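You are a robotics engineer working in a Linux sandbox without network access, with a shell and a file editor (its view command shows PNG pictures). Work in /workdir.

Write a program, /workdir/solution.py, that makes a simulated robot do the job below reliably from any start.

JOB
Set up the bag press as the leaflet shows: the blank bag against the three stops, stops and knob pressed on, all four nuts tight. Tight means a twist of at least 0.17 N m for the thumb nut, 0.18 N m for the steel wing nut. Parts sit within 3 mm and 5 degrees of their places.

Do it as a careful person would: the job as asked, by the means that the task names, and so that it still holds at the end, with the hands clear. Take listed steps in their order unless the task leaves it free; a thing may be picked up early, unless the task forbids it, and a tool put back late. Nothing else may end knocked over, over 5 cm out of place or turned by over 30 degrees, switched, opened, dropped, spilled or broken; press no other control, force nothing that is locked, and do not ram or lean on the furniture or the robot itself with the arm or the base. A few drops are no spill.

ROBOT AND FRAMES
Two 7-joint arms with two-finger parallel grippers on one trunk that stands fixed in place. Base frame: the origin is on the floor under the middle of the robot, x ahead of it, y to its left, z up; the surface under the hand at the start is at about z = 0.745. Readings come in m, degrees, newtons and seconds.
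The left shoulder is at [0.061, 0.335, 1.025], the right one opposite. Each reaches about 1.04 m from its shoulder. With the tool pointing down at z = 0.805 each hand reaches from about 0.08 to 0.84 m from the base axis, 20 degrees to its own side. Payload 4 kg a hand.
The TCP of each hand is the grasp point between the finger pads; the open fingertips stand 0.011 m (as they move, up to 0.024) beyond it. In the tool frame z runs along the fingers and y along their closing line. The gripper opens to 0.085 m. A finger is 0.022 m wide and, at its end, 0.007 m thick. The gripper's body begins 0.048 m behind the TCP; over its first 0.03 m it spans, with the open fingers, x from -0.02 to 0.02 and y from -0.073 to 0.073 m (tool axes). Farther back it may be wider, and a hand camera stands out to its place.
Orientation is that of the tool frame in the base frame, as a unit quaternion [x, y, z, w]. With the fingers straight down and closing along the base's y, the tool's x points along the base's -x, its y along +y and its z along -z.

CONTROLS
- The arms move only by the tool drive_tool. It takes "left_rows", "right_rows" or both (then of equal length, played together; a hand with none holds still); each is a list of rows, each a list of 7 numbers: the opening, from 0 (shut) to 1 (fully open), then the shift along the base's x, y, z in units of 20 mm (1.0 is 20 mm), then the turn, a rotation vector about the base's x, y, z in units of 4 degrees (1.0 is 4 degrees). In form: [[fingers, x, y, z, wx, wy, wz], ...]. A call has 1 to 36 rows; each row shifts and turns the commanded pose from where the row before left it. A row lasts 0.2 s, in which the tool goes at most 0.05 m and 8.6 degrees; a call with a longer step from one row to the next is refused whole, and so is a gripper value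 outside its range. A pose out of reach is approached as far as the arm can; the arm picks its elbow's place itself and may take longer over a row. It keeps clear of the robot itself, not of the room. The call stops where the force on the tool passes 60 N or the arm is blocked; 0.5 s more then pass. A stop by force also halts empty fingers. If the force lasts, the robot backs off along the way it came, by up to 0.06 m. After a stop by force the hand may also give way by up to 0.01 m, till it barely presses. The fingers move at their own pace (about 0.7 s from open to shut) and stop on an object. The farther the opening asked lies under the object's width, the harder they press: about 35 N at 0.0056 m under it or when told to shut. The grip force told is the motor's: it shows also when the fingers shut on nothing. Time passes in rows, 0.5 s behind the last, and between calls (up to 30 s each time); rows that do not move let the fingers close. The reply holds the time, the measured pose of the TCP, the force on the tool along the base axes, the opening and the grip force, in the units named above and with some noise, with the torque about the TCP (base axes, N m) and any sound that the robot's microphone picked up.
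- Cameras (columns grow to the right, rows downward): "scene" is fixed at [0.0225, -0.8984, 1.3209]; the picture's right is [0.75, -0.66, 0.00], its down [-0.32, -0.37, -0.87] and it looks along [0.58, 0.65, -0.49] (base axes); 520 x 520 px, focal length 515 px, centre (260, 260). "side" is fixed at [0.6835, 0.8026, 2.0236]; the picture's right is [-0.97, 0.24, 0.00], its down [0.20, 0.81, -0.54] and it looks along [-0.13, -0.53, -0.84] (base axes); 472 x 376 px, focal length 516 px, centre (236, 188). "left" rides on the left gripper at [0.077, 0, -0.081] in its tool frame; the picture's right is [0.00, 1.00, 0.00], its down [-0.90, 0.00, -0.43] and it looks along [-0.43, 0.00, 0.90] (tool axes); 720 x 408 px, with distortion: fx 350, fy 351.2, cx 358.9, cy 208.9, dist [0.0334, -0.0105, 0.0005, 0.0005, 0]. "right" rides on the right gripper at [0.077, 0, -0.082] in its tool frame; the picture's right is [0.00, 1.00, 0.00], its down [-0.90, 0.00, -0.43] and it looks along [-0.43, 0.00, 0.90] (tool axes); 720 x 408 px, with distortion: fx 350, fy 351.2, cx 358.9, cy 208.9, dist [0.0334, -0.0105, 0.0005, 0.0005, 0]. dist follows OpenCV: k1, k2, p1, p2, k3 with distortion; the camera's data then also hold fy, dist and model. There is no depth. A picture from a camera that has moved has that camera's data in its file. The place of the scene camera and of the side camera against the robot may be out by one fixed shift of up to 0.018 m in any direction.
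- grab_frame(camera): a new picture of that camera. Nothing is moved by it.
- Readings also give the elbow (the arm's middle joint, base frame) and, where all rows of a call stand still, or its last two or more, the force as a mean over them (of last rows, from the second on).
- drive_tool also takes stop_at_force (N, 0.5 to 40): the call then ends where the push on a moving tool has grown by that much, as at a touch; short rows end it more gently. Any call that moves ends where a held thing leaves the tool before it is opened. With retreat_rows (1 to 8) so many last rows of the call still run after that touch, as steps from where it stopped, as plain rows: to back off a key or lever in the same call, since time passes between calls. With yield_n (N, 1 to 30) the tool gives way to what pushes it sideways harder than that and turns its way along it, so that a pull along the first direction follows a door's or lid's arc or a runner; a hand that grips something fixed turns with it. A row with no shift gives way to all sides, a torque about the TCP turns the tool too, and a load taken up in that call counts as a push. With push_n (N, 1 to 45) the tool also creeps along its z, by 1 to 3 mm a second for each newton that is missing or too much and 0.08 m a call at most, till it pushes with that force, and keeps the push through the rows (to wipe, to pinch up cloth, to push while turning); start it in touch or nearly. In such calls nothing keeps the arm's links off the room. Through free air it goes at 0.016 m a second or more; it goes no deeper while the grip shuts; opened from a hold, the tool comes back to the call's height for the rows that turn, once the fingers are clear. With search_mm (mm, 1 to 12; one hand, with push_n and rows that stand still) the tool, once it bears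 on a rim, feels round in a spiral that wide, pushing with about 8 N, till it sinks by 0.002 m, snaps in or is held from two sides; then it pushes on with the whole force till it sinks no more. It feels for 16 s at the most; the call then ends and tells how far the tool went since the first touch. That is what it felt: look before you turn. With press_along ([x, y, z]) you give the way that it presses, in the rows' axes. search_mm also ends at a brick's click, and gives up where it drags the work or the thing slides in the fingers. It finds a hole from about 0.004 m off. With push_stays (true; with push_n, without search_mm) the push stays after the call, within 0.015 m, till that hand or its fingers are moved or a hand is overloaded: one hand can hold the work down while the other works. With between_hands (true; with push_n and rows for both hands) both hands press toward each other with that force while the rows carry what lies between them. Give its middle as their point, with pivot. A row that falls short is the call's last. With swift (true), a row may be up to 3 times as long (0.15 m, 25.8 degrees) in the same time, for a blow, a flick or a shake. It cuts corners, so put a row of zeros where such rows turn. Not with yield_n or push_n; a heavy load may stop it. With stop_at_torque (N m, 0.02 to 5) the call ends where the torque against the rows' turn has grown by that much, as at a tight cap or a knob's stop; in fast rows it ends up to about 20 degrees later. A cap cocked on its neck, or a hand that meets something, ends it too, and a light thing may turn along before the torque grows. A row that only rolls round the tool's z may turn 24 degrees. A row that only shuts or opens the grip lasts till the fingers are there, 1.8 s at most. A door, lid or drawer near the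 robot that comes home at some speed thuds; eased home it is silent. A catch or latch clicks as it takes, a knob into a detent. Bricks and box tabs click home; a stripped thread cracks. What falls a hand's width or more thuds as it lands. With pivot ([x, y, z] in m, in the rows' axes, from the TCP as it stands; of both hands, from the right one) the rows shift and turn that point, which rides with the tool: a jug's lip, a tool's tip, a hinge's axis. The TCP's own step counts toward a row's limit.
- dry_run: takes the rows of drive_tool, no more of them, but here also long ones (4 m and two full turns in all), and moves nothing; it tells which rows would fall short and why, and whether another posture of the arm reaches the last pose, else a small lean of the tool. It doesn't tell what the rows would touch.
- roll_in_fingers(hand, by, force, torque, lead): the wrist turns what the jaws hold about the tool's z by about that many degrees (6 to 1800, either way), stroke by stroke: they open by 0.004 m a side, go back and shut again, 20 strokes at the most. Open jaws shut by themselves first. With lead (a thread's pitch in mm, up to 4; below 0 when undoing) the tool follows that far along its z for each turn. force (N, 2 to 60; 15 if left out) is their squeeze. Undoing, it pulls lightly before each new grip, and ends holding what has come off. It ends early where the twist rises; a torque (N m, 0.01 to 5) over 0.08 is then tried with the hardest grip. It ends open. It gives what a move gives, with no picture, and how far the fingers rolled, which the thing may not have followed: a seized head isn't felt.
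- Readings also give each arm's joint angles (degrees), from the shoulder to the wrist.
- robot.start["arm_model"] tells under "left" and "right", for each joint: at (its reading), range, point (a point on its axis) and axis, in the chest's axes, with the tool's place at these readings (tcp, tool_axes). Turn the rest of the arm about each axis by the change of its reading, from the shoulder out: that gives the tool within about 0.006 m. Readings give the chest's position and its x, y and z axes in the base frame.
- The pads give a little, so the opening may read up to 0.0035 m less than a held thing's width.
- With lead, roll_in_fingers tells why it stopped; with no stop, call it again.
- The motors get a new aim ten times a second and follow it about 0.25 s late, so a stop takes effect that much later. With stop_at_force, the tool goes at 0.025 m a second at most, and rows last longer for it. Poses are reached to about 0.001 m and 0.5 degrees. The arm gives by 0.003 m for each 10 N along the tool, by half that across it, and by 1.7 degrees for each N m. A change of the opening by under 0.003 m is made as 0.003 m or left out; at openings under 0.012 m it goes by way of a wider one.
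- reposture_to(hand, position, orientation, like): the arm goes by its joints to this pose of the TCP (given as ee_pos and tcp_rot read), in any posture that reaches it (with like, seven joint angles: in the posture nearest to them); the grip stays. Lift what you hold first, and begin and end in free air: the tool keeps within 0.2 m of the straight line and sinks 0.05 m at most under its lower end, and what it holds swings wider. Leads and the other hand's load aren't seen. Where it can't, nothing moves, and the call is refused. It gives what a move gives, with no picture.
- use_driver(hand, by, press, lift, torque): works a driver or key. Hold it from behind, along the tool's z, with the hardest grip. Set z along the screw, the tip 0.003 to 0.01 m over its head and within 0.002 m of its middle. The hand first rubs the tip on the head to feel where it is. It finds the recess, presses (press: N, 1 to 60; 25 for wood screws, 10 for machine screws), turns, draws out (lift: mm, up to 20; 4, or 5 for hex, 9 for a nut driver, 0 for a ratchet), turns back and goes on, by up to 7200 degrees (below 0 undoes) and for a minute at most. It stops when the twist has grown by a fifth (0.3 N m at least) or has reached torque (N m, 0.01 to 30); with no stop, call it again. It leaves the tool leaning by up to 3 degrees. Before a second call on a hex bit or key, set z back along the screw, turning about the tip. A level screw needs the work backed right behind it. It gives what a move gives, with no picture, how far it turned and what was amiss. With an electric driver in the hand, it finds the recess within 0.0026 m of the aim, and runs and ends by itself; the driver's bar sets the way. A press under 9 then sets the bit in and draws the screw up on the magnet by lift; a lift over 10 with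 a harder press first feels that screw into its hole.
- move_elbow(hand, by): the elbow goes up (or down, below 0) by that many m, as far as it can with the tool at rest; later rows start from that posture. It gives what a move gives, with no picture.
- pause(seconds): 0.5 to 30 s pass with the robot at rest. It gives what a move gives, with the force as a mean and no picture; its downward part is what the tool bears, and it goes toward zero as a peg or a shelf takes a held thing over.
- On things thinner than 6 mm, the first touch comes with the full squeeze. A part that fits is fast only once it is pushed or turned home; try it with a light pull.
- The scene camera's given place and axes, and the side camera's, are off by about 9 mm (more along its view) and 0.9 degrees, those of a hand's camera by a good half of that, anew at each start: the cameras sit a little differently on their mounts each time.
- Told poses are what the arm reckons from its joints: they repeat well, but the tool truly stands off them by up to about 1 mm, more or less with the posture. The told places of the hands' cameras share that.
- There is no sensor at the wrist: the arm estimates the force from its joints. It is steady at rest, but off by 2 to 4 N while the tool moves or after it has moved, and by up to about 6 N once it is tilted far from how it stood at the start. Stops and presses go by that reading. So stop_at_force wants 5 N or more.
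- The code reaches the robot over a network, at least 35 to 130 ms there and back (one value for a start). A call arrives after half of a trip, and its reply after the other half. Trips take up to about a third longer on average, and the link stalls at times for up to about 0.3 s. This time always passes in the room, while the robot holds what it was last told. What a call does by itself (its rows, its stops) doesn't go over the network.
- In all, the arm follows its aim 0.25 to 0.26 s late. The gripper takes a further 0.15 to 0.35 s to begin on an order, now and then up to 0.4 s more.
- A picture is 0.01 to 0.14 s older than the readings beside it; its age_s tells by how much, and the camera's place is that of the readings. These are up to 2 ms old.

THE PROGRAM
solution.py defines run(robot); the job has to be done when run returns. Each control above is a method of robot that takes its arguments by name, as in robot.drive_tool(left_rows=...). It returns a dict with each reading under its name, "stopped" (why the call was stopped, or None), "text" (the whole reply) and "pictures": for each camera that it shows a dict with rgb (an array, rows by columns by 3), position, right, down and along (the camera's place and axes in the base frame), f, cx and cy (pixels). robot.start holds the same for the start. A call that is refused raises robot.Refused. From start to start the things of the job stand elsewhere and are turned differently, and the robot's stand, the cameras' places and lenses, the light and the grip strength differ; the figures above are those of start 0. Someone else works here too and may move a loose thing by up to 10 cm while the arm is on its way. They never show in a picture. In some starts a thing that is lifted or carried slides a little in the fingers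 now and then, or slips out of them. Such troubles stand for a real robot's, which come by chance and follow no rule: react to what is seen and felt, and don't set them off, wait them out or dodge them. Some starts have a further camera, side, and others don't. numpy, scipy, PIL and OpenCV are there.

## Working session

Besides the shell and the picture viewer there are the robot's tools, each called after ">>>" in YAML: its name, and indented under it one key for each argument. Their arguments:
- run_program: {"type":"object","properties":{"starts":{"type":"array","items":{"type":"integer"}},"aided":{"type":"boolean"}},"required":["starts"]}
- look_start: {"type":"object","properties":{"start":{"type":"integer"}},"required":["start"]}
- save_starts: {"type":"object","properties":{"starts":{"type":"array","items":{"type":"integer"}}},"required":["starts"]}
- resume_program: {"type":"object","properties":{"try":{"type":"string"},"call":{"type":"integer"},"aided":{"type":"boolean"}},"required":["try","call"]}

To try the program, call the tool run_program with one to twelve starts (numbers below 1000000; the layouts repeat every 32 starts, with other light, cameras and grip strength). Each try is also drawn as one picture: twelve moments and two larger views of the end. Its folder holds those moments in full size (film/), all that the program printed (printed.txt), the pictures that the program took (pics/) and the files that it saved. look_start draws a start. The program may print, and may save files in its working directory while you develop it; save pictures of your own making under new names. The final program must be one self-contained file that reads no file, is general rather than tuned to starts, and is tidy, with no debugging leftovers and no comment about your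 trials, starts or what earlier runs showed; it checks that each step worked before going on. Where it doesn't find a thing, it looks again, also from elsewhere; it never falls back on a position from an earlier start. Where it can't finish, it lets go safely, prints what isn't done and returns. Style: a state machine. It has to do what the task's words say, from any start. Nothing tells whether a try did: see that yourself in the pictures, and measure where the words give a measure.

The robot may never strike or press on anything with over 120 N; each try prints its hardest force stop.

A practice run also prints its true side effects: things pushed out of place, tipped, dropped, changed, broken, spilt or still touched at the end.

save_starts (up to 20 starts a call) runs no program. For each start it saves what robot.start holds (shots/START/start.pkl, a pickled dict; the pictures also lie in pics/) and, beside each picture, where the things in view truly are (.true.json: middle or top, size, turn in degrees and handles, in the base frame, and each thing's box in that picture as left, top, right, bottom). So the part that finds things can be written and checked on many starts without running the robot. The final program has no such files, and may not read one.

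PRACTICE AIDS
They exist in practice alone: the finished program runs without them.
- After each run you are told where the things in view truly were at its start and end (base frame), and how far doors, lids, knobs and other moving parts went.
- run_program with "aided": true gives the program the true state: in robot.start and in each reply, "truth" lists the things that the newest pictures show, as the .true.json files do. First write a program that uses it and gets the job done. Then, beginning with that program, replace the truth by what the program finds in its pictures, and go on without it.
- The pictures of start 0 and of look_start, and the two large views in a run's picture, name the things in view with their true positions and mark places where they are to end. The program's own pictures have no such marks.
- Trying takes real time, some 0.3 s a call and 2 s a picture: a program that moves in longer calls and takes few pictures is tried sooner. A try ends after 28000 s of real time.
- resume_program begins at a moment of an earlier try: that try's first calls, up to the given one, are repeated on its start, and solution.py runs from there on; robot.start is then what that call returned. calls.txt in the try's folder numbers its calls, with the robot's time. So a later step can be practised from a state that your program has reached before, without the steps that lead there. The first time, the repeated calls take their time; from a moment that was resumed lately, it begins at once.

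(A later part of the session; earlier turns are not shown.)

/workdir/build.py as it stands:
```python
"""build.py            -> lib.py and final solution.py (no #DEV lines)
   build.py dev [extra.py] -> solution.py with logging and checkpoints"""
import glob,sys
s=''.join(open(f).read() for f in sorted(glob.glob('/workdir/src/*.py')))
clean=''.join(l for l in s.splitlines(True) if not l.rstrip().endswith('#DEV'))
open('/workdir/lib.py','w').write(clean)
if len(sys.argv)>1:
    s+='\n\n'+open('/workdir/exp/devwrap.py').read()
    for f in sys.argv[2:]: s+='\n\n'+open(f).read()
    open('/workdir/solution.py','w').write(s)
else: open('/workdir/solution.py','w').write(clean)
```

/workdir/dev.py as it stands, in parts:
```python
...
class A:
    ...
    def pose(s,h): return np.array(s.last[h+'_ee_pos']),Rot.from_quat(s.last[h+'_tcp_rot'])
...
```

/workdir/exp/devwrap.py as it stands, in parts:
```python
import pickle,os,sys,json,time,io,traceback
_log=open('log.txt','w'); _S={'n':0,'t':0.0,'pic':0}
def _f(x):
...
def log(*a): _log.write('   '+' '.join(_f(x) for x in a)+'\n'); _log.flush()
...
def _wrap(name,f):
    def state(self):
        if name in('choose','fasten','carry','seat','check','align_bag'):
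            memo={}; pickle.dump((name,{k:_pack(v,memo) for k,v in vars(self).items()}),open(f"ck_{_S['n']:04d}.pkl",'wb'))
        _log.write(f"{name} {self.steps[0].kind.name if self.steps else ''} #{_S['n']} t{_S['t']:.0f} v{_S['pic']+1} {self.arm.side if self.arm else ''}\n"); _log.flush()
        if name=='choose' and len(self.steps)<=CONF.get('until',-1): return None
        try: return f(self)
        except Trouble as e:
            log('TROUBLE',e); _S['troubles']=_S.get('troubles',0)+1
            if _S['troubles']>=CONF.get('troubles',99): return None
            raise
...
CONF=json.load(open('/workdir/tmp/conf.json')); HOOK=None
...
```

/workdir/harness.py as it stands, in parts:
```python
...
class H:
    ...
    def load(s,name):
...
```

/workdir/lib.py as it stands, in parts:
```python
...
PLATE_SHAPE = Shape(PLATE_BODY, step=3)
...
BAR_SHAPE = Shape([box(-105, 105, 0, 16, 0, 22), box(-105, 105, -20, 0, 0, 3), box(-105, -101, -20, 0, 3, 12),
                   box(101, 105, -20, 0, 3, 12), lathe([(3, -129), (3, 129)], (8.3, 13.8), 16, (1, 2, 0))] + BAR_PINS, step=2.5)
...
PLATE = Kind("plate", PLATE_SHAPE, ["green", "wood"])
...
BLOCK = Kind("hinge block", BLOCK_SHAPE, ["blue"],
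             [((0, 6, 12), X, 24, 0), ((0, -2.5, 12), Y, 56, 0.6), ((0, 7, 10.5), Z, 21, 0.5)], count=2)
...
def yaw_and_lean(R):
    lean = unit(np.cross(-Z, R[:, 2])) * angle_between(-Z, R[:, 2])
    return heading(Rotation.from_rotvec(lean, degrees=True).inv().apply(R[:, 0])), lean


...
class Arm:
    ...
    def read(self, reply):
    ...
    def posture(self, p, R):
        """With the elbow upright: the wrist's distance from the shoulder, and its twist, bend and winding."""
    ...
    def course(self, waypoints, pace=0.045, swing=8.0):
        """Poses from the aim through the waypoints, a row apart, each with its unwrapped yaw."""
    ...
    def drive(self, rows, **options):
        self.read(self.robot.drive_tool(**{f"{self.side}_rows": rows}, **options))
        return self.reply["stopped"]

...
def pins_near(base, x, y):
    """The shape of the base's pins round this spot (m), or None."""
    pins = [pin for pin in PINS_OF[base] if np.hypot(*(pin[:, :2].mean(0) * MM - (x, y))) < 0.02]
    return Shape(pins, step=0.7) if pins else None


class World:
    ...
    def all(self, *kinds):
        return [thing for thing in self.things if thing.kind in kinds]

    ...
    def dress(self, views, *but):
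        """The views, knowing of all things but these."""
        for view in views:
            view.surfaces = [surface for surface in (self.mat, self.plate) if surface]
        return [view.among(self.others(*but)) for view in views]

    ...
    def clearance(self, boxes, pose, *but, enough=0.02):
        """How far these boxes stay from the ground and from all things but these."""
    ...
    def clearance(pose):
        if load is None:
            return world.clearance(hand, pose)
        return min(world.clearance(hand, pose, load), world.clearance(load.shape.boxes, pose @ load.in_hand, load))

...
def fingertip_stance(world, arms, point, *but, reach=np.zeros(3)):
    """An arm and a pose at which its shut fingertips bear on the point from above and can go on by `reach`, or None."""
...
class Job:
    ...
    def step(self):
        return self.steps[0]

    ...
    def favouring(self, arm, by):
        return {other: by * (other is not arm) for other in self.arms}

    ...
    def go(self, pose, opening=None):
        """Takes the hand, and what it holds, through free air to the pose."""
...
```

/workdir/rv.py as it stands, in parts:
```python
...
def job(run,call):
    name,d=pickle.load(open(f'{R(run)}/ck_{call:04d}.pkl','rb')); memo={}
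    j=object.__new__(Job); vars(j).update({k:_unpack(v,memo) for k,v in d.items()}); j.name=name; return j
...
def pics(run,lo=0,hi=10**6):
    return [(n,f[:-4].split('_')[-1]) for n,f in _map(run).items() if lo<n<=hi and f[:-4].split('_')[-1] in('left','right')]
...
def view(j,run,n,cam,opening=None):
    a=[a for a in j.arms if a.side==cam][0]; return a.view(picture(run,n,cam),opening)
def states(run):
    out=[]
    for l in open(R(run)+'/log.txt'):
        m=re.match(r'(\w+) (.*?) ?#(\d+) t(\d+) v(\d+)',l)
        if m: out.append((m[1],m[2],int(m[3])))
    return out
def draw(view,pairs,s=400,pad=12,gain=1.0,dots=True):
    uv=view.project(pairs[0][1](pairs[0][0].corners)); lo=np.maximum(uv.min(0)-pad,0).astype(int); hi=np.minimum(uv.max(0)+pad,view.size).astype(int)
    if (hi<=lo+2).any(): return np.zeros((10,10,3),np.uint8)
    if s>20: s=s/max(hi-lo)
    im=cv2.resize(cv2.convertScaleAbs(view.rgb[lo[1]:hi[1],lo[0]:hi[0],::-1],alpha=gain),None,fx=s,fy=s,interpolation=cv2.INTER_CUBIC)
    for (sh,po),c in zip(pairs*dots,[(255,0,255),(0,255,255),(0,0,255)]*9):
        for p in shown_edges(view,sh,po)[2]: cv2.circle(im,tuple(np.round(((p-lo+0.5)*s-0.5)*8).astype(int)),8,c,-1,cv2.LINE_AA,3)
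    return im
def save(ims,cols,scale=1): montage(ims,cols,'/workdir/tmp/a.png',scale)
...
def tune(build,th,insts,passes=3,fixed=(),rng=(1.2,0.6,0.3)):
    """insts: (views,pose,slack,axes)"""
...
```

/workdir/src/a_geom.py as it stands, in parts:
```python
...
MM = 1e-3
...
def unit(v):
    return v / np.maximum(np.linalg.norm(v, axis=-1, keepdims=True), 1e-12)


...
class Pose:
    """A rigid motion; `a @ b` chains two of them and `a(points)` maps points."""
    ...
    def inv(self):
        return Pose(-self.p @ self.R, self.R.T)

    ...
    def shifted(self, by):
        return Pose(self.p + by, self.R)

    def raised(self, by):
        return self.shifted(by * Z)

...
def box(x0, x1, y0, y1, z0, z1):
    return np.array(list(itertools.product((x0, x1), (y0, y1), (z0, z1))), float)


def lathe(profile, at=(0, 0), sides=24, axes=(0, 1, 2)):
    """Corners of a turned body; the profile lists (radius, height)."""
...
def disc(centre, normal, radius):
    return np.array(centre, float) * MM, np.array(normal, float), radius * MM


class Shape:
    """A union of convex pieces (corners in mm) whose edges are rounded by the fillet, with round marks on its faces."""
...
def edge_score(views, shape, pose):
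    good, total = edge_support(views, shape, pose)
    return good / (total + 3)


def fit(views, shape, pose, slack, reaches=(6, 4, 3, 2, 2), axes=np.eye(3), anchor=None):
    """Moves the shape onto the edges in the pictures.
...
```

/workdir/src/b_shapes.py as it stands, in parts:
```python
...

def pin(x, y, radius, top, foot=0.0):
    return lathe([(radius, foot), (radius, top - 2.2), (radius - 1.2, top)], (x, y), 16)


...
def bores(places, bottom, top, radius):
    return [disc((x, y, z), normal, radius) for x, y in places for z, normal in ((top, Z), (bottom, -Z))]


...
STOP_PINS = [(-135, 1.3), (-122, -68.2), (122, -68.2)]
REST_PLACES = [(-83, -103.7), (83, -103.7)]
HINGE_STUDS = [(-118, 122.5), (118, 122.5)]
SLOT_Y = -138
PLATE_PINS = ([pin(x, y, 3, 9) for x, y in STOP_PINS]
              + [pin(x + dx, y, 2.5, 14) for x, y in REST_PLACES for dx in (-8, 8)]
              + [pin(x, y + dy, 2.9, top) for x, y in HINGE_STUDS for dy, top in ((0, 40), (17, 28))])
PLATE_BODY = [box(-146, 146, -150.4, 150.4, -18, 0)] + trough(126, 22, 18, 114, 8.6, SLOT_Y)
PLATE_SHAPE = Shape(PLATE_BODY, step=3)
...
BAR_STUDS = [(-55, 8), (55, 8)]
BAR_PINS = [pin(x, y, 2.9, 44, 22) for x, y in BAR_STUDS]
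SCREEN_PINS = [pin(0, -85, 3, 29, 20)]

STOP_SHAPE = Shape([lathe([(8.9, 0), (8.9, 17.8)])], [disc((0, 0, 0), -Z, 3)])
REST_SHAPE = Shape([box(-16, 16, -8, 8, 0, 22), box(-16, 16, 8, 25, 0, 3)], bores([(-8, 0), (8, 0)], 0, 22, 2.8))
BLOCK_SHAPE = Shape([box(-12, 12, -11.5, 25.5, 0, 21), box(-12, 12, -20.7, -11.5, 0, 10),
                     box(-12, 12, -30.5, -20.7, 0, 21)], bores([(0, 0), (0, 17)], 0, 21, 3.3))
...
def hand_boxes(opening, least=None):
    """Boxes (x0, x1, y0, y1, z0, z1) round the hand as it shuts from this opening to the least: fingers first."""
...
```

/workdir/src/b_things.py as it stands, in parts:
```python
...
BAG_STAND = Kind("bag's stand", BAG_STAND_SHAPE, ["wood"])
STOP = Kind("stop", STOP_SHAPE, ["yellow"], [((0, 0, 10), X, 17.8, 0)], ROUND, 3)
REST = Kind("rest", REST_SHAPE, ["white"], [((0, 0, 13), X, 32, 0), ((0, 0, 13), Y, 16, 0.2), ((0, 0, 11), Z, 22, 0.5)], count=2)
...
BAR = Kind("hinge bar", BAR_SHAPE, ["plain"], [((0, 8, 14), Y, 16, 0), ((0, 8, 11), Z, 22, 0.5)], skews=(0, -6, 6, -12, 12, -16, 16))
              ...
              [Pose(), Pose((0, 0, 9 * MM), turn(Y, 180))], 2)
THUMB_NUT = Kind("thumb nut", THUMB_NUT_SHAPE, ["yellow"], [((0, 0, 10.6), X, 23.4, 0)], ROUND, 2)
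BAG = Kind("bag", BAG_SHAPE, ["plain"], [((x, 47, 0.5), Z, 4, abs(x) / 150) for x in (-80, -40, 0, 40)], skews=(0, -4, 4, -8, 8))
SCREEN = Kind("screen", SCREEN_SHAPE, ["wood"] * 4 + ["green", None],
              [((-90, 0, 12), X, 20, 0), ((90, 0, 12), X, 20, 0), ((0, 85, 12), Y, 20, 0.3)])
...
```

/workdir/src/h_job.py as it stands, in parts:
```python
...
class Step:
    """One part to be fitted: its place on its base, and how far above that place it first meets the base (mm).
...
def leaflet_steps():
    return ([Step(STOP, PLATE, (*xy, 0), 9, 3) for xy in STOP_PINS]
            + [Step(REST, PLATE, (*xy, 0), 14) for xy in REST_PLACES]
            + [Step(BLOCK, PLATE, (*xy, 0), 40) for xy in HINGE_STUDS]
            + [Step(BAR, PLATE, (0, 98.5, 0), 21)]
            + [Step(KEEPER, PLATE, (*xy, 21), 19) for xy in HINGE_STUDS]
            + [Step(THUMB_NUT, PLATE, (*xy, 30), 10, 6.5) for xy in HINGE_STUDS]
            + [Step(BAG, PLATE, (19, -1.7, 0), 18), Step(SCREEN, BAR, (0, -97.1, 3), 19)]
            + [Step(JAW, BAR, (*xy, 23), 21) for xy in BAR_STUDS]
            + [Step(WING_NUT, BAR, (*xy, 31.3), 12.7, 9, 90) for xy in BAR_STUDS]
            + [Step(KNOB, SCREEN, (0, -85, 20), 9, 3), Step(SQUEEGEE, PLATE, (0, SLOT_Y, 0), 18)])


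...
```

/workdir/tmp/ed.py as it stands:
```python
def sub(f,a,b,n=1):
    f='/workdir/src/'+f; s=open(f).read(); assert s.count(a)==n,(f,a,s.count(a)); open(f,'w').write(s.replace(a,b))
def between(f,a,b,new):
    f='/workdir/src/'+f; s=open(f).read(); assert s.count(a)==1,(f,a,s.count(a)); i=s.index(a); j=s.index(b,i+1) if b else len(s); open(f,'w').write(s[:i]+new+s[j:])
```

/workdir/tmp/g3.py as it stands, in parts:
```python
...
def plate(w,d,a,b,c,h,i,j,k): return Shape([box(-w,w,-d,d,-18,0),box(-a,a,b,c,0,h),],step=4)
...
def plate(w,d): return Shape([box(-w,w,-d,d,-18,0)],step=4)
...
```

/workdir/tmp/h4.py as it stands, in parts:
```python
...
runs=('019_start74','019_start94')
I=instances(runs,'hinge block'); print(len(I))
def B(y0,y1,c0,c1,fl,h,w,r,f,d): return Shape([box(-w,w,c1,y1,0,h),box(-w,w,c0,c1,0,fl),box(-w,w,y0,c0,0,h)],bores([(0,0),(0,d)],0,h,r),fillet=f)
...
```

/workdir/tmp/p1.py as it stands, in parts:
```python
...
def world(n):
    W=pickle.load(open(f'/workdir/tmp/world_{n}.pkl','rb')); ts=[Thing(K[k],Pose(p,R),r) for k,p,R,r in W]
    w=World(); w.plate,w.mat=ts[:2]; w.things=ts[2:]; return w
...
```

```bash
cd /workdir && grep -A12 -n "hinge bar" runs/019_start74/log.txt | sed -n '14,80p' | cut -c1-250; cat > tmp/h5.py <<'EOF'
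from rv import *
ims=[]
for run in ('019_start74','019_start94'):
    S=states(run)
    i=[i for i,s in enumerate(S) if s[:2]==('check','hinge bar')][0]; n=S[i][2]
    j=job(run,n); V=[view(j,run,*p,0.085) for p in pics(run,n,S[i+1][2])]
    print(j.world.plate.pose.p,j.world.plate.pose.yaw,j.world.plate.pose.inv(j.thing.pose.p)/MM)
    for v in V:
        v=j.world.dress([v],j.thing)[0]
        ims.append(draw(v,[(BAR_SHAPE,j.thing.pose),(PLATE_SHAPE,j.world.plate.pose)]+[(b.shape,b.pose) for b in j.world.all(BLOCK)],950))
save(ims,2,1)
EOF
./py tmp/h5.py
```

```text
--
192:choose hinge bar #231 t456 v47 right
193:inspect hinge bar #231 t456 v47 right
194:   inspect hinge bar (hinge bar [0.576 0.374 -0.725] [0.54 0.224 0.753] -176.2 0.382 1.161)
195:plan hinge bar #236 t465 v48 left
196-   transfer left final 0.272 w 16.0 pick [0.54 0.216 0.783] 3.8 [-0.381 0.034 0] put [0.652 0.022 0.802] 89.9 [0 -0 0]
197:grasp hinge bar #236 t465 v48 left
198-   pregrasp [-0.259 0.054 -0.001] [0.001 -0.002 0.006] (227.9 257.9) 0.873
199-   gripped 0.016 0.016 [-0.301 -1.057 -1.473]
200:carry hinge bar #242 t475 v49 left
201-   held ([-0.151 0.034 0] [-0.001 -0.008 0.005]) ([-0.171 0.024 0.119] [-0.003 0.028 0.022]) (0.79 0.796)
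202:seat hinge bar #244 t478 v50 left
203-   seat [-2.4 -2.3 -0.907] [0.479 0.323 -0.049] stopped in row 2 (left hand): sank
204:fasten hinge bar #249 t490 v50 left
205:check hinge bar #249 t490 v50 left
206-   go failed True None [-0.009 0.011 0.105]
207-   move_elbow 0.141
208-   go failed True None [-0.009 0.011 0.105]
209-   move_elbow 0.141
210-   reposture_to None
211-   check [-3.6 -0.784 0.195] [0.383 -0.229 0.027] 1.206 0.864
212-   TROUBLE it does not sit at its place
213:recover hinge bar #261 t513 v51 left
214:choose hinge bar #261 t513 v51 left
215:inspect hinge bar #261 t513 v51 left
216:   inspect hinge bar (hinge bar [-0.817 1.192 0.067] [0.641 0.021 0.771] -90.2 0.125 1.208)
217:fasten hinge bar #265 t516 v52 left
218:check hinge bar #265 t516 v52 left
219-   check [-3.3 -0.902 -1.346] [-0.011 0.244 -0.014] 1.202 0.859
220-   TROUBLE it does not sit at its place
221:recover hinge bar #269 t528 v53 left
222:choose hinge bar #269 t528 v53 left
223:inspect hinge bar #269 t528 v53 left
224:   inspect hinge bar (hinge bar [0.028 0.123 0.743] [0.641 0.021 0.772] -90.1 0.191 1.197)
225:fasten hinge bar #273 t530 v54 left
226:check hinge bar #273 t530 v54 left
227-   check [-3.4 -0.739 0.095] [0.259 -0.085 0.021] 1.179 0.837
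228-   TROUBLE it does not sit at its place
[0.55 0.02 0.77] -90.07367691503455 [ 1.89 96.26 -0.86]
[ 0.45 -0.08  0.77] -90.01482305573667 [ 1.83 94.32  0.12]
```

View /workdir/tmp/a.png

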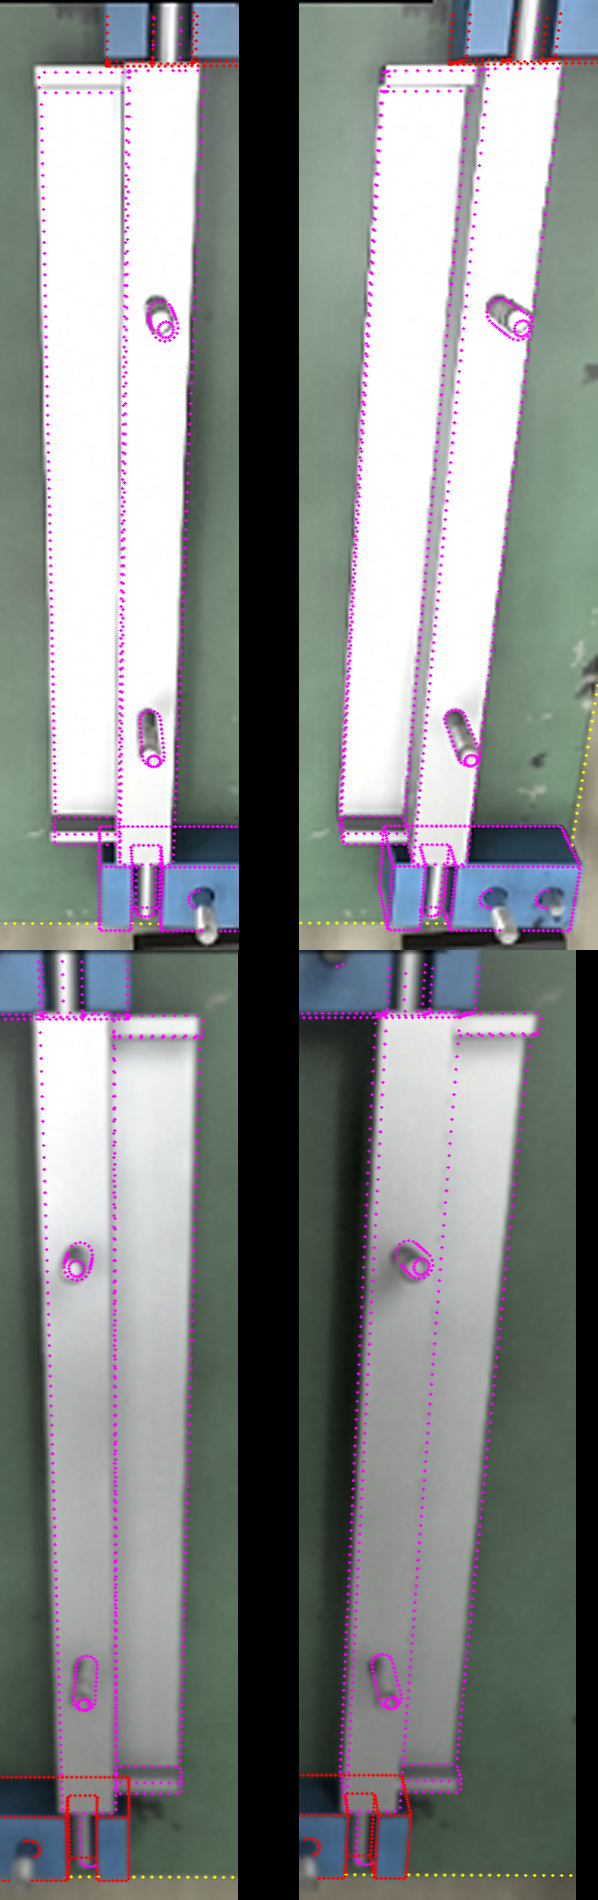

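```bash
cd /workdir && cat > tmp/h6.py <<'EOF'
from rv import *
ims=[]
for run in ('019_start74','019_start94','019_start85'):
    k=0
    for st,kind,n in states(run):
        if st=='carry' and n<400 and kind!='hinge bar':
            k+=1
            if run[-2:]=='85' and k>2: break
            j=job(run,n); v=view(j,run,*pics(run,n)[0]); sp=j.step.spot
            pins=pins_near(PLATE,*sp.p[:2])
            ims.append(draw(v,[(pins,j.world.plate.pose)],250,pad=14,gain=1.3,dots=False))
            ims.append(draw(v,[(pins,j.world.plate.pose)],250,pad=14,gain=1.3))
save(ims,8,.8)
EOF
./py tmp/h6.py
```

```text
(no output)
```

View /workdir/tmp/a.png

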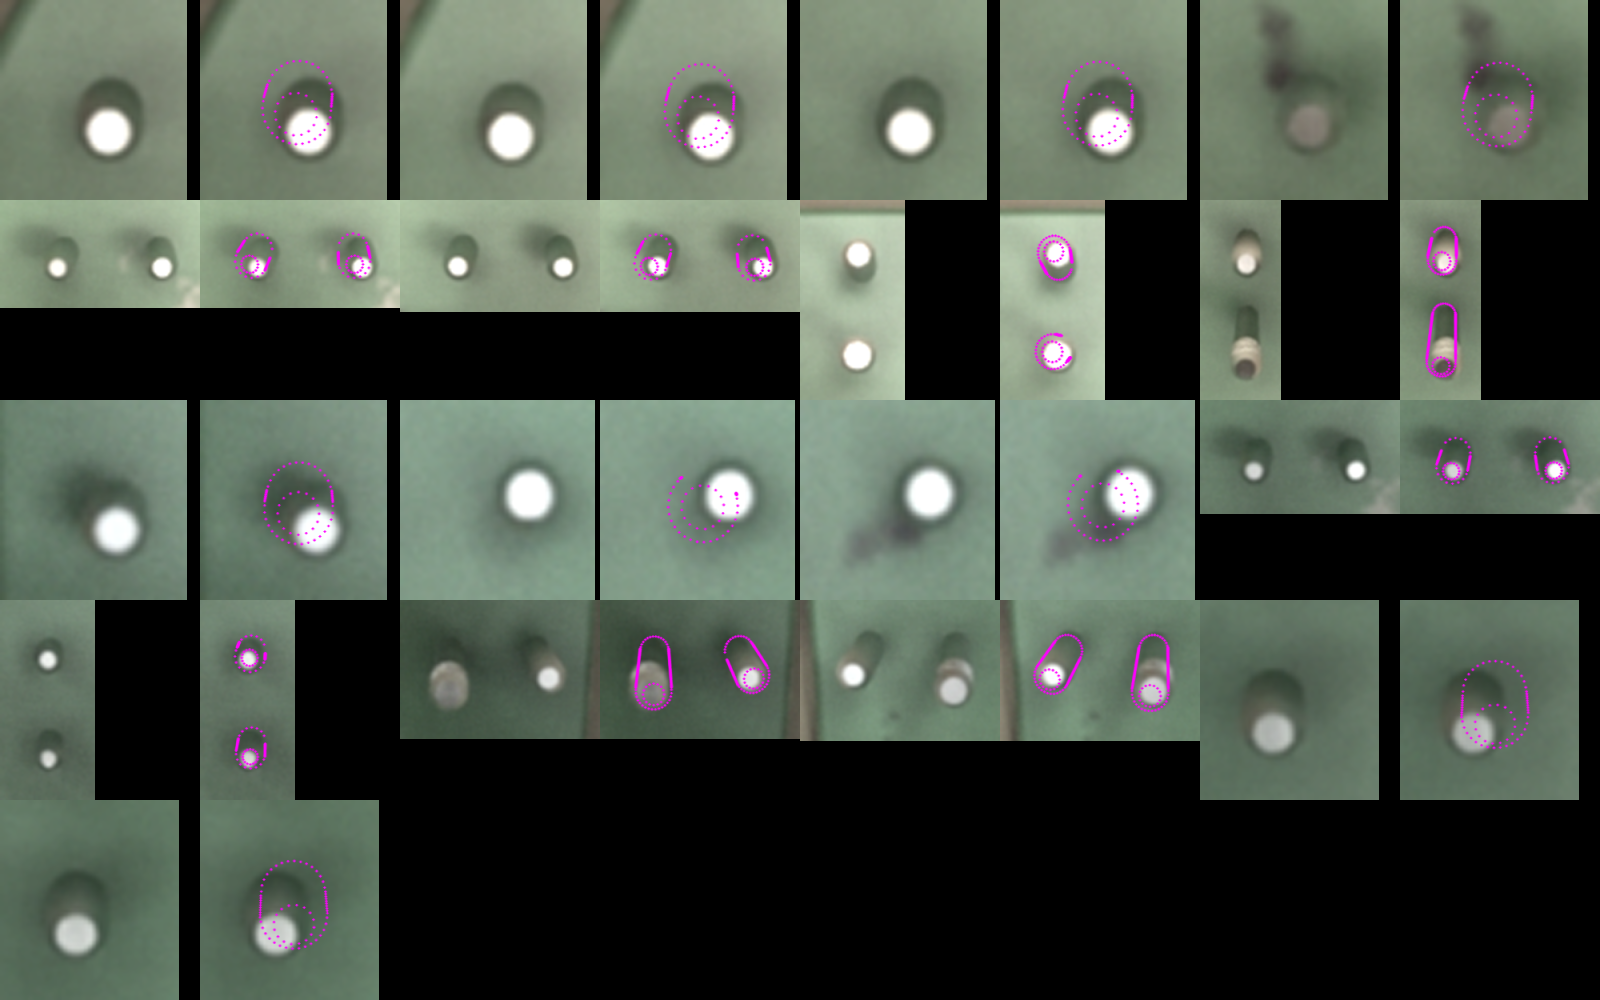

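```bash
cd /workdir && cat > tmp/h7.py <<'EOF'
from rv import *
G={}
def multi(V,sh,pose):
    T=[fit(V,sh,pose.shifted(np.array([a,b,0])*MM),(1,1,.02,.01,.01,.01),(2,2)) for a in np.arange(-3,3.1,1.5) for b in np.arange(-3,3.1,1.5)]
    return max(T,key=lambda p:edge_score(V,sh,p))
for run in ('019_start74','019_start94','019_start85'):
    k=0
    for st,kind,n in states(run):
        if st=='carry' and n<400 and kind!='hinge bar':
            k+=1
            if run[-2:]=='85' and k>2: break
            j=job(run,n); v=view(j,run,*pics(run,n)[0]); sp=j.step.spot
            G.setdefault(kind,[]).append(([v],j.world.plate.pose@sp))
def P(x,y,r,h,rt,c): return lathe([(r,0),(r,h-c),(rt,h)],(x,y),16)
B={'stop':(lambda r,h,rt,c:Shape([P(0,0,r,h,rt,c)],step=.7),dict(r=2.6,h=9,rt=1.8,c=2.2)),
   'rest':(lambda r,h,rt,c,d:Shape([P(x,0,r,h,rt,c) for x in(-d,d)],step=.7),dict(r=2.4,h=14,rt=1.3,c=2.2,d=8)),
   'hinge block':(lambda r,h,rt,c,d,r2,h2,rt2:Shape([P(0,0,r,h,rt,c),P(0,d,r2,h2,rt2,c)],step=.7),dict(r=2.9,h=40,rt=2,c=2.2,d=17.3,r2=2.8,h2=28,rt2=1.8))}
ims=[]
for k,(b,th) in B.items():
    I=[(V,multi(V,b(**th),p),(1,1,.02,.01,.01,.01),np.eye(3)) for V,p in G[k]]
    sh,I=tune(b,th,I,3,rng=(.9,.45,.3))
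    for (V,p,_,_),(_,p0) in zip(I,G[k]):
        q=multi(V,sh,p0); print(k,p0.inv(q.p)/MM,round(edge_score(V,sh,q),2)); ims.append(draw(V[0],[(sh,q)],250,pad=10,gain=1.3))
save(ims,6,1)
EOF
./py tmp/h7.py
```

```text
{'r': 2.6, 'h': 9.0, 'rt': 1.8, 'c': 3.1} 0.505
{'r': 2.9, 'h': 9.3, 'rt': 1.8, 'c': 3.55} 0.548
{'r': 3.0, 'h': 9.2, 'rt': 1.8, 'c': 3.85} 0.603
stop [ 1.62 -0.71 -0.  ] 0.73
stop [ 1.68 -0.82  0.  ] 0.74
stop [ 1.64 -0.56  0.  ] 0.75
stop [ 1.32 -0.04 -0.  ] 0.46
stop [ 1.53 -1.37 -0.  ] 0.52
stop [ 1.58 -1.88  0.  ] 0.64
stop [ 1.53 -1.81  0.  ] 0.61
stop [-1.37 -1.57 -0.  ] 0.69
stop [-0.93 -1.41 -0.  ] 0.67
{'r': 2.7, 'h': 14.3, 'rt': 1.3, 'c': 2.2, 'd': 8.0} 0.609
{'r': 2.55, 'h': 14.45, 'rt': 1.3, 'c': 1.9, 'd': 8.0} 0.661
{'r': 2.55, 'h': 14.55, 'rt': 1.3, 'c': 1.8, 'd': 8.0} 0.677
rest [ 1.14 -0.5  -0.  ] 0.61
rest [ 1.28  0.02 -0.  ] 0.8
rest [ 0.34  0.   -0.  ] 0.71
rest [ 0.35 -0.26 -0.  ] 0.59
{'r': 2.9, 'h': 40.0, 'rt': 2.0, 'c': 3.1, 'd': 17.0, 'r2': 3.1, 'h2': 27.7, 'rt2': 1.8} 0.511
{'r': 2.75, 'h': 40.15, 'rt': 2.0, 'c': 3.25, 'd': 17.0, 'r2': 2.95, 'h2': 27.7, 'rt2': 1.8} 0.51
{'r': 2.75, 'h': 40.45, 'rt': 2.0, 'c': 3.55, 'd': 16.9, 'r2': 2.95, 'h2': 27.7, 'rt2': 1.7} 0.519
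hinge block [ 1.  -1.4  0. ] 0.7
hinge block [ 0.87 -0.42  0.  ] 0.61
hinge block [-0.24 -0.94  0.  ] 0.44
hinge block [ 0.9  -0.63 -0.  ] 0.58
```

View /workdir/tmp/a.png

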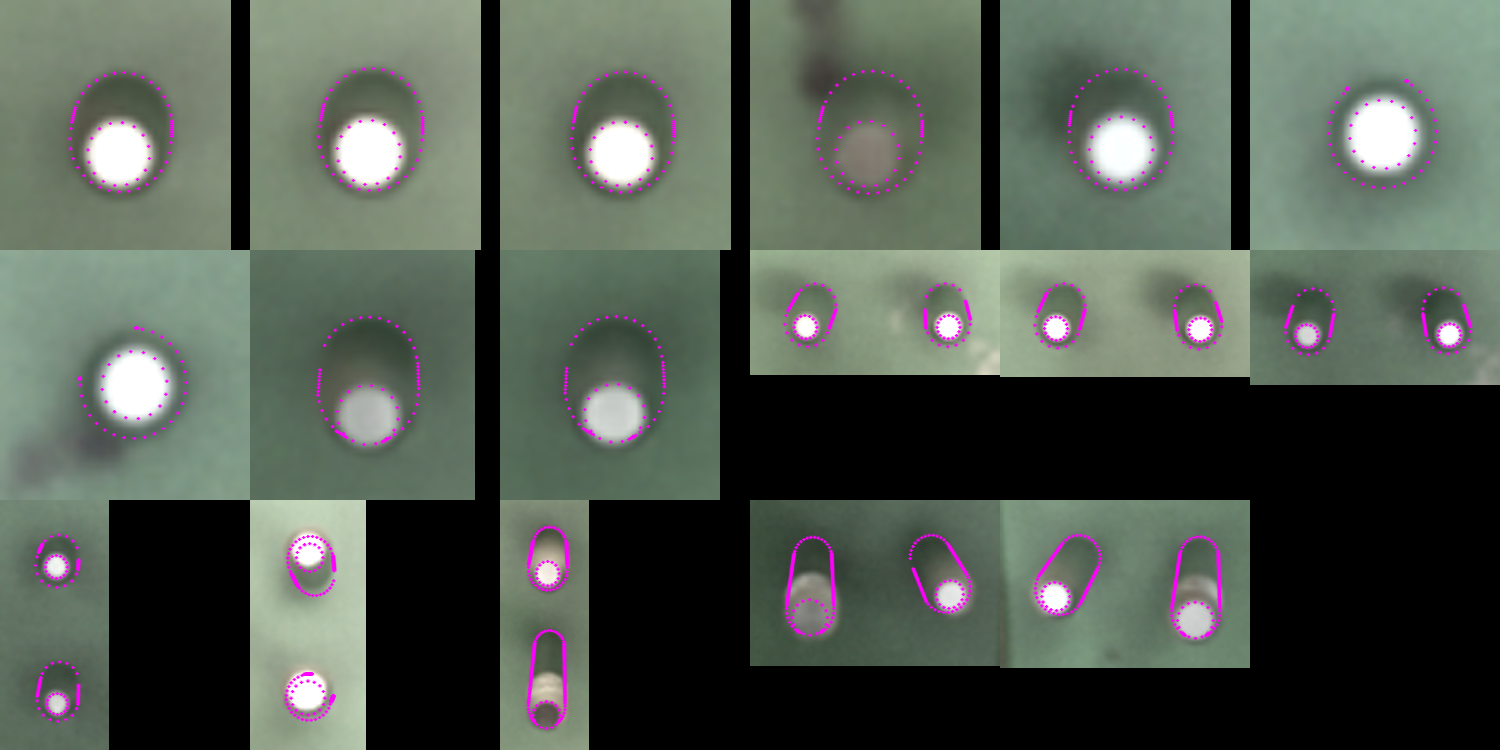

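```bash
cd /workdir/tmp && cat > e2.py <<'EOF'
from ed import *
sub('b_shapes.py','''def pin(x, y, radius, top, foot=0.0):
    return lathe([(radius, foot), (radius, top - 2.2), (radius - 1.2, top)], (x, y), 16)
''','''def pin(x, y, radius, top, foot=0.0, taper=1.2):
    return lathe([(radius, foot), (radius, top - 2.8), (radius - taper, top)], (x, y), 16)
''')
sub('b_shapes.py','HINGE_STUDS = [(-118, 122.5), (118, 122.5)]','HINGE_STUDS = [(-118, 121.8), (118, 121.8)]')
between('b_shapes.py','PLATE_PINS = (','PLATE_BODY','''PLATE_PINS = ([pin(x, y, 3, 9.2) for x, y in STOP_PINS]
              + [pin(x + dx, y, 2.55, 14.4) for x, y in REST_PLACES for dx in (-8, 8)]
              + [pin(x, y, 2.8, 40.2, taper=0.8) for x, y in HINGE_STUDS] + [pin(x, y + 17, 3, 27.8) for x, y in HINGE_STUDS])
''')
sub('b_shapes.py','BAR_PINS = [pin(x, y, 2.9, 44, 22) for','BAR_PINS = [pin(x, y, 2.8, 44, 22, 0.8) for')
sub('b_shapes.py','Shape([lathe([(8.9, 0), (8.9, 17.8)])], [disc((0, 0, 0), -Z, 3)])','Shape([lathe([(9, 0), (9, 18)])], [disc((0, 0, 0), -Z, 3)], fillet=1.45)')
sub('b_shapes.py','bores([(-8, 0), (8, 0)], 0, 22, 2.8))','bores([(-8, 0), (8, 0)], 0, 22, 2.9), fillet=0.2)')
between('b_shapes.py','BLOCK_SHAPE =','THUMB_NUT_SHAPE','''BLOCK_SHAPE = Shape([box(-12, 12, -11.8, 25.4, 0, 21), box(-12, 12, -21.2, -11.8, 0, 9.3), box(-12, 12, -30.5, -21.2, 0, 21)],
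                    bores([(0, 0), (0, 17.3)], 0, 21, 3.4), fillet=0.2)
KEEPER_SHAPE = Shape([box(-12, 12, -30.6, 25.3, 0, 9)], bores([(0, 0), (0, 17.3)], 0, 9, 3.4), fillet=0.2)
''')
sub('b_things.py','[((0, 0, 10), X, 17.8, 0)]','[((0, 0, 10), X, 18, 0)]')
sub('h_job.py','Step(BAR, PLATE, (0, 98.5, 0), 21)','Step(BAR, PLATE, (0, 96.7, 0), 21)')
sub('h_job.py','Step(SCREEN, BAR, (0, -97.1, 3), 19)','Step(SCREEN, BAR, (0, -96.2, 3), 19)')
EOF
python3 e2.py; cd ..; python3 build.py dev; cat > tmp/r1.py <<'EOF'
from rv import *
j=job('019_start74',49); arm=j.arm; load=j.thing; world=j.world
goal=(j.target@load.in_hand.inv).raised(j.step.entry+0.015)
hand=hand_boxes(max(arm.opening, arm.asked_opening), min(arm.opening, arm.asked_opening))
def cl(pose): return world.clearance(hand, pose, load)/MM, world.clearance(load.shape.boxes, pose @ load.in_hand, load)/MM
print(arm.aim.p,goal.p,yaw_and_lean(arm.aim.R),yaw_and_lean(goal.R),arm.yaw)
def above(pose, z, back): return Pose(np.r_[pose.p[:2] + back * unit(arm.shoulder + 0.3 * X - pose.p)[:2], max(z, pose.p[2])], pose.R)
for way in ([goal],[above(arm.aim,.87,0),above(goal,.87,0),goal]):
    for pose,_ in arm.course(way,.015,6): print(pose.p*1e3,np.array(cl(pose)),arm.posture(pose.p,pose.R)[0].round(3))
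EOF
./py tmp/r1.py; grep -B3 -h "go failed" runs/019_start94/log.txt runs/019_start85/log.txt | cut -c1-200 | head -60
```

```text
[0.5  0.13 0.83] [0.55 0.16 0.83] (29.92632308496544, array([ 0., -0.,  0.])) (29.97329409204642, array([-3.43,  5.95,  0.  ])) 29.926323084965446
[515.87 138.74 827.5 ] [20. 20.] 0.675
[527.44 145.1  827.49] [20. 20.] 0.696
[539.01 151.46 827.48] [20.   14.93] 0.717
[550.59 157.81 827.48] [20.  14.8] 0.739
[504.3  132.38 841.67] [20. 20.] 0.656
[504.3  132.38 855.84] [20. 20.] 0.659
[504.3  132.38 870.  ] [20. 20.] 0.662
[515.87 138.74 870.  ] [20. 20.] 0.683
[527.44 145.1  870.  ] [20. 20.] 0.704
[539.01 151.46 870.  ] [20. 20.] 0.725
[550.59 157.81 870.  ] [20. 20.] 0.746
[550.59 157.81 855.83] [20. 20.] 0.743
[550.59 157.81 841.65] [20. 20.] 0.741
[550.59 157.81 827.48] [20.  14.8] 0.739
   set down [0.156 -0.213 -0.202] None
choose stop #329 t1376 v47 right
inspect stop #329 t1376 v47 right
   go failed True None [0.001 0.001 0.004]
--
   gripped 0.018 0.018 [-1.135 0.885 -2.7]
carry stop #468 t2055 v65 right
set_down stop #470 t2056 v65 right
   go failed True None [0.001 -0.002 0.003]
--
   pregrasp [-0.573 0.76 -0] [-0 0 0.026] (56.2 77.9) 0.695
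   gripped 0.018 0.018 [-0.211 0.648 -2.4]
carry stop #613 t2736 v83 right
   go failed True None [0.001 -0.001 0.003]
--
   set down [-0.567 -2.2 0.195] None
choose stop #915 t3856 v121 right
inspect stop #915 t3856 v121 right
   go failed True None [0.001 0.002 0.003]
--
   gripped 0.018 0.018 [0.419 -0.869 -2.4]
carry stop #1214 t4207 v159 right
set_down stop #1216 t4208 v159 right
   go failed True None [-0 0.001 0.004]
```

```bash
cd /workdir && python3 - <<'EOF'
s=open('exp/devwrap.py').read()
s=s.replace("""        if name=='choose' and len(self.steps)<=CONF.get('until',-1): return None
""","""        if name=='choose' and len(self.steps)<=CONF.get('until',-1): return None
        if time.time()-_S['t0']>CONF.get('real',3600): log('OUT OF TIME'); return None
""").replace("_S={'n':0,'t':0.0,'pic':0}","_S={'n':0,'t':0.0,'pic':0,'t0':time.time()}")
open('exp/devwrap.py','w').write(s)
EOF
cat > exp/k1.py <<'EOF'
def HOOK(job):
    arm=job.arm; thing=job.thing
    top = np.r_[thing.pose.p[:2], job.goal(thing.shape.corners)[:, 2].max()]
    arm,pose=fingertip_stance(job.world, job.favouring(job.arm, 1), top, thing)
    job.go(pose.raised(0.015), 0)
    def L(tag,full=False):
        log(tag,(arm.pose.p-pose.p)/MM,arm.force,arm.reply['stopped'],arm.reply['text'] if full else arm.reply['text'][:arm.reply['text'].index('t: ')])
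    def D(dz,n=1,**k): arm.drive([[0,0,0,dz/20/n,0,0,0]]*n,**k)
    L('start',True); log(sorted(arm.reply))
    D(-21,10,stop_at_force=7); L('touch',True)
    D(-5,2); L('-5')
    D(-5,2); L('-10')
    D(0,2); L('0')
    D(-5,2); L('-15')
    D(-5,2); L('-20',True)
    D(0,2); L('0')
    D(2,1); L('+2')
    D(2,1); L('+4')
    D(4,1); L('+8')
    D(8,1); L('+16')
    D(8,1); L('+24')
    D(-30,15); L('-30')
    D(30,5); L('+30')
    log(job.robot.dry_run(right_rows=[[0,0,0,1,0,0,0]]))
    return 'end'
EOF
echo '{"resume":["/workdir/runs/019_start74/ck_0077.pkl"],"real":600}' > tmp/conf.json; python3 build.py dev exp/k1.py
```

```text
(no output)
```

>>> resume_program:
  try: "019_start74"
  call: 77

```text
start 74: the program ran to its end; ended at 194 s after 16 calls; force stops 0; side effects: none; picture: runs/020_start74/film.png
truly, at the start (base frame, m): screen rest middle [0.433, -0.257, 0.765], turned 160.0 degrees; screen rest middle [0.562, -0.27, 0.765], turned -14.0 degrees; hinge block middle [0.778, -0.308, 0.764], turned 24.0 degrees; hinge block middle [0.625, -0.3, 0.764], turned -135.0 degrees; hinge bar middle [0.54, 0.224, 0.776], turned -176.0 degrees; hinge keeper middle [0.677, -0.155, 0.758], turned 95.0 degrees; hinge keeper middle [0.374, -0.341, 0.758], turned 95.0 degrees; flat paper bag middle [0.704, 0.34, 0.815], turned -90.0 degrees; small printing screen middle [0.461, 0.377, 0.768], turned -10.0 degrees; clamp jaw middle [0.529, -0.332, 0.759], turned -90.0 degrees; clamp jaw middle [0.529, -0.394, 0.759], turned -90.0 degrees; small squeegee middle [0.665, -0.443, 0.787], turned 58.0 degrees; register stop middle [0.379, -0.175, 0.763], turned 24.0 degrees; register stop middle [0.386, -0.283, 0.763], turned -31.0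 degrees; register stop middle [0.427, -0.327, 0.763], turned 32.0 degrees; thumb nut middle [0.457, -0.201, 0.762], turned -111.0 degrees
truly, at the end (base frame, m): screen rest middle [0.433, -0.257, 0.765], turned 160.0 degrees; screen rest middle [0.562, -0.27, 0.765], turned -14.0 degrees; hinge block middle [0.778, -0.308, 0.764], turned 24.0 degrees; hinge block middle [0.625, -0.3, 0.764], turned -135.0 degrees; hinge bar middle [0.54, 0.224, 0.776], turned -176.0 degrees; hinge keeper middle [0.677, -0.155, 0.758], turned 95.0 degrees; hinge keeper middle [0.374, -0.341, 0.758], turned 95.0 degrees; flat paper bag middle [0.704, 0.34, 0.815], turned -90.0 degrees; small printing screen middle [0.461, 0.377, 0.768], turned -10.0 degrees; clamp jaw middle [0.529, -0.332, 0.759], turned -90.0 degrees; clamp jaw middle [0.529, -0.394, 0.759], turned -90.0 degrees; small squeegee middle [0.665, -0.443, 0.787], turned 58.0 degrees; register stop middle [0.521, 0.08, 0.781], turned 46.0 degrees; register stop middle [0.547, 0.155, 0.781], turned 68.0 degrees; register stop middle [0.427, -0.327, 0.763], turned 32.0 degrees; thumb nut middle [0.457, -0.201, 0.762], turned -111.0 degrees
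left 20 t 194 real 27 calls 93
```

```bash
cd /workdir && cat runs/020_start74/log.txt | cut -c1-1300
```

```text
   resumed /workdir/runs/019_start74/ck_0077.pkl
   start [0.007 0.501 13.5] [-0.7 -0.5 0.2] None t: 176.0 / left_ee_pos: [0.351, 0.5441, 1.0538] / left_tcp_rot: [1.0, 0.0, 0.0, 0.001] / left_contact_force: [-1.1, 1.0, 1.5] / left_ft_torque: [-0.17, -0.07, -0.04] / left_opening: 0.0851 / left_gripper_force: 0.1 / left_joint angles: [-17.1, 7.7, 22.7, 97.3, -3.1, 75.7, 40.4] / left_elbow: [0.114, 0.3529, 1.4411] / right_ee_pos: [0.5472, 0.1557, 0.8273] / right_tcp_rot: [0.966, 0.26, 0.0, -0.001] / right_contact_force: [-0.7, -0.5, 0.2] / right_ft_torque: [0.13, -0.16, 0.09] / right_opening: 0.0 / right_gripper_force: 33.8 / right_joint angles: [41.1, 65.6, -13.6, 37.1, 12.6, 78.1, -19.3] / right_elbow: [0.352, -0.083, 1.2] / right joints allow a turn about the tool's z of: [170.0, -200.0] / chest position: [0.0001, 0.0001, 1.0248] / chest axes: [[1.0, 0.0, 0.0], [0.0, 1.0, 0.0], [0.0, 0.0, 1.0]]
   (chest axes chest position left_contact_force left_ee_pos left_elbow left_ft_torque left_gripper_force left_joint angles left_opening left_tcp_rot pictures right joints allow a turn about the tool's z of right_contact_force right_ee_pos right_elbow right_ft_torque right_gripper_force right_joint angles right_opening right_tcp_rot stopped t text)
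   touch [0.607 0.301 1.771] [-1 2.2 1.3] stopped in row 10 (right hand): the force on the tool changed by as much as was asked; the commanded pose now lies on the row's line, as far along as the tool got t: 178.5 / left_ee_pos: [0.351, 0.5439, 1.0538] / left_tcp_rot: [1.0, 0.0, 0.0, 0.001] / left_contact_force: [-1.2, 2.0, 1.6] / left_ft_torque: [-0.32, -0.13, -0.04] / left_opening: 0.0851 / left_gripper_force: 0.0 / left_joint angles: [-17.1, 7.7, 22.7, 97.3, -3.1, 75.7, 40.3] / left_elbow: [0.114, 0.3529, 1.4411] / right_ee_pos: [0.5478, 0.1555, 0.8156] / right_tcp_rot: [0.966, 0.26, 0.0, -0.001] / right_contact_force: [-1.0, 2.2, 1.3] / right_ft_torque: [-0.27, -0.13, 0.07] / right_opening: 0.0 / right_gripper_force: 31.8 / right_joint angles: [41.0, 66.3, -13.5, 37.8, 12.6, 76.8, -19.4] / right_elbow: [0.354, -0.082, 1.1949] / right joints allow a turn about the tool's z of: [170.0, -200.0] / chest position: [0.0001, 0.0001, 1.0248] / chest axes: [[1.0, 0.0, 0.0], [0.0, 1.0, 0.0], [0.0, 0.0, 1.0]] / stopped in row 10 (right hand): the force on the tool changed by as much as was asked; the commanded pose now lies on the row's line, as far along as the tool got
   -5 [0.607 0.201 1.671] [-0.5 2.3 6.0] None 
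   -10 [0.607 0.301 1.471] [-3.2 -0.6 11.9] None 
   0 [0.607 0.301 1.471] [-3.2 -0.6 11.9] None 
   -15 [0.607 0.401 1.271] [-4.9 -2.4 18.1] None 
   HEARD heard: snap
   -20 [0.607 0.401 0.471] [-7.9 -7.7 25.0] None t: 183.5 / left_ee_pos: [0.3503, 0.5439, 1.0544] / left_tcp_rot: [1.0, 0.0, 0.001, 0.001] / left_contact_force: [-1.3, 2.1, 1.6] / left_ft_torque: [-0.32, -0.14, -0.04] / left_opening: 0.0851 / left_gripper_force: 0.1 / left_joint angles: [-17.1, 7.7, 22.7, 97.3, -3.1, 75.7, 40.3] / left_elbow: [0.114, 0.3529, 1.4411] / right_ee_pos: [0.5478, 0.1556, 0.8143] / right_tcp_rot: [0.966, 0.26, 0.001, -0.001] / right_contact_force: [-7.9, -7.7, 25.0] / right_ft_torque: [-0.13, 0.14, 0.06] / right_opening: 0.0 / right_gripper_force: 31.5 / right_joint angles: [41.0, 66.3, -13.4, 38.2, 12.5, 76.3, -19.4] / right_elbow: [0.354, -0.0821, 1.195] / right joints allow a turn about the tool's z of: [170.0, -210.0] / chest position: [-0.0008, -0.0003, 1.025] / chest axes: [[1.0, 0.0, 0.0006], [0.0, 1.0, 0.0003], [-0.0006, -0.0003, 1.0]] / heard: snap
   0 [0.707 0.501 0.471] [-8.0 -7.6 25.2] None 
   +2 [0.607 0.501 0.471] [-6.3 -5.2 22.1] None 
   +4 [0.607 0.601 0.471] [-5.2 -4.2 19.0] None 
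   +8 [0.607 0.501 0.571] [-3.7 -2.7 14.4] None 
   +16 [0.607 0.501 0.671] [-0.4 0.9 3.9] None 
   +24 [0.207 -0.199 6.0] [0.8 0.7 -1] None 
   -30 [0.107 -0.099 0.271] [-10.7 -11.0 33.4] None 
   +30 [0.507 0.601 5.8] [0.6 -1.7 -1] None 
   {'stopped': None, 'text': 'every row is in reach', 'every row is in reach': '', 'pictures': {}}
```

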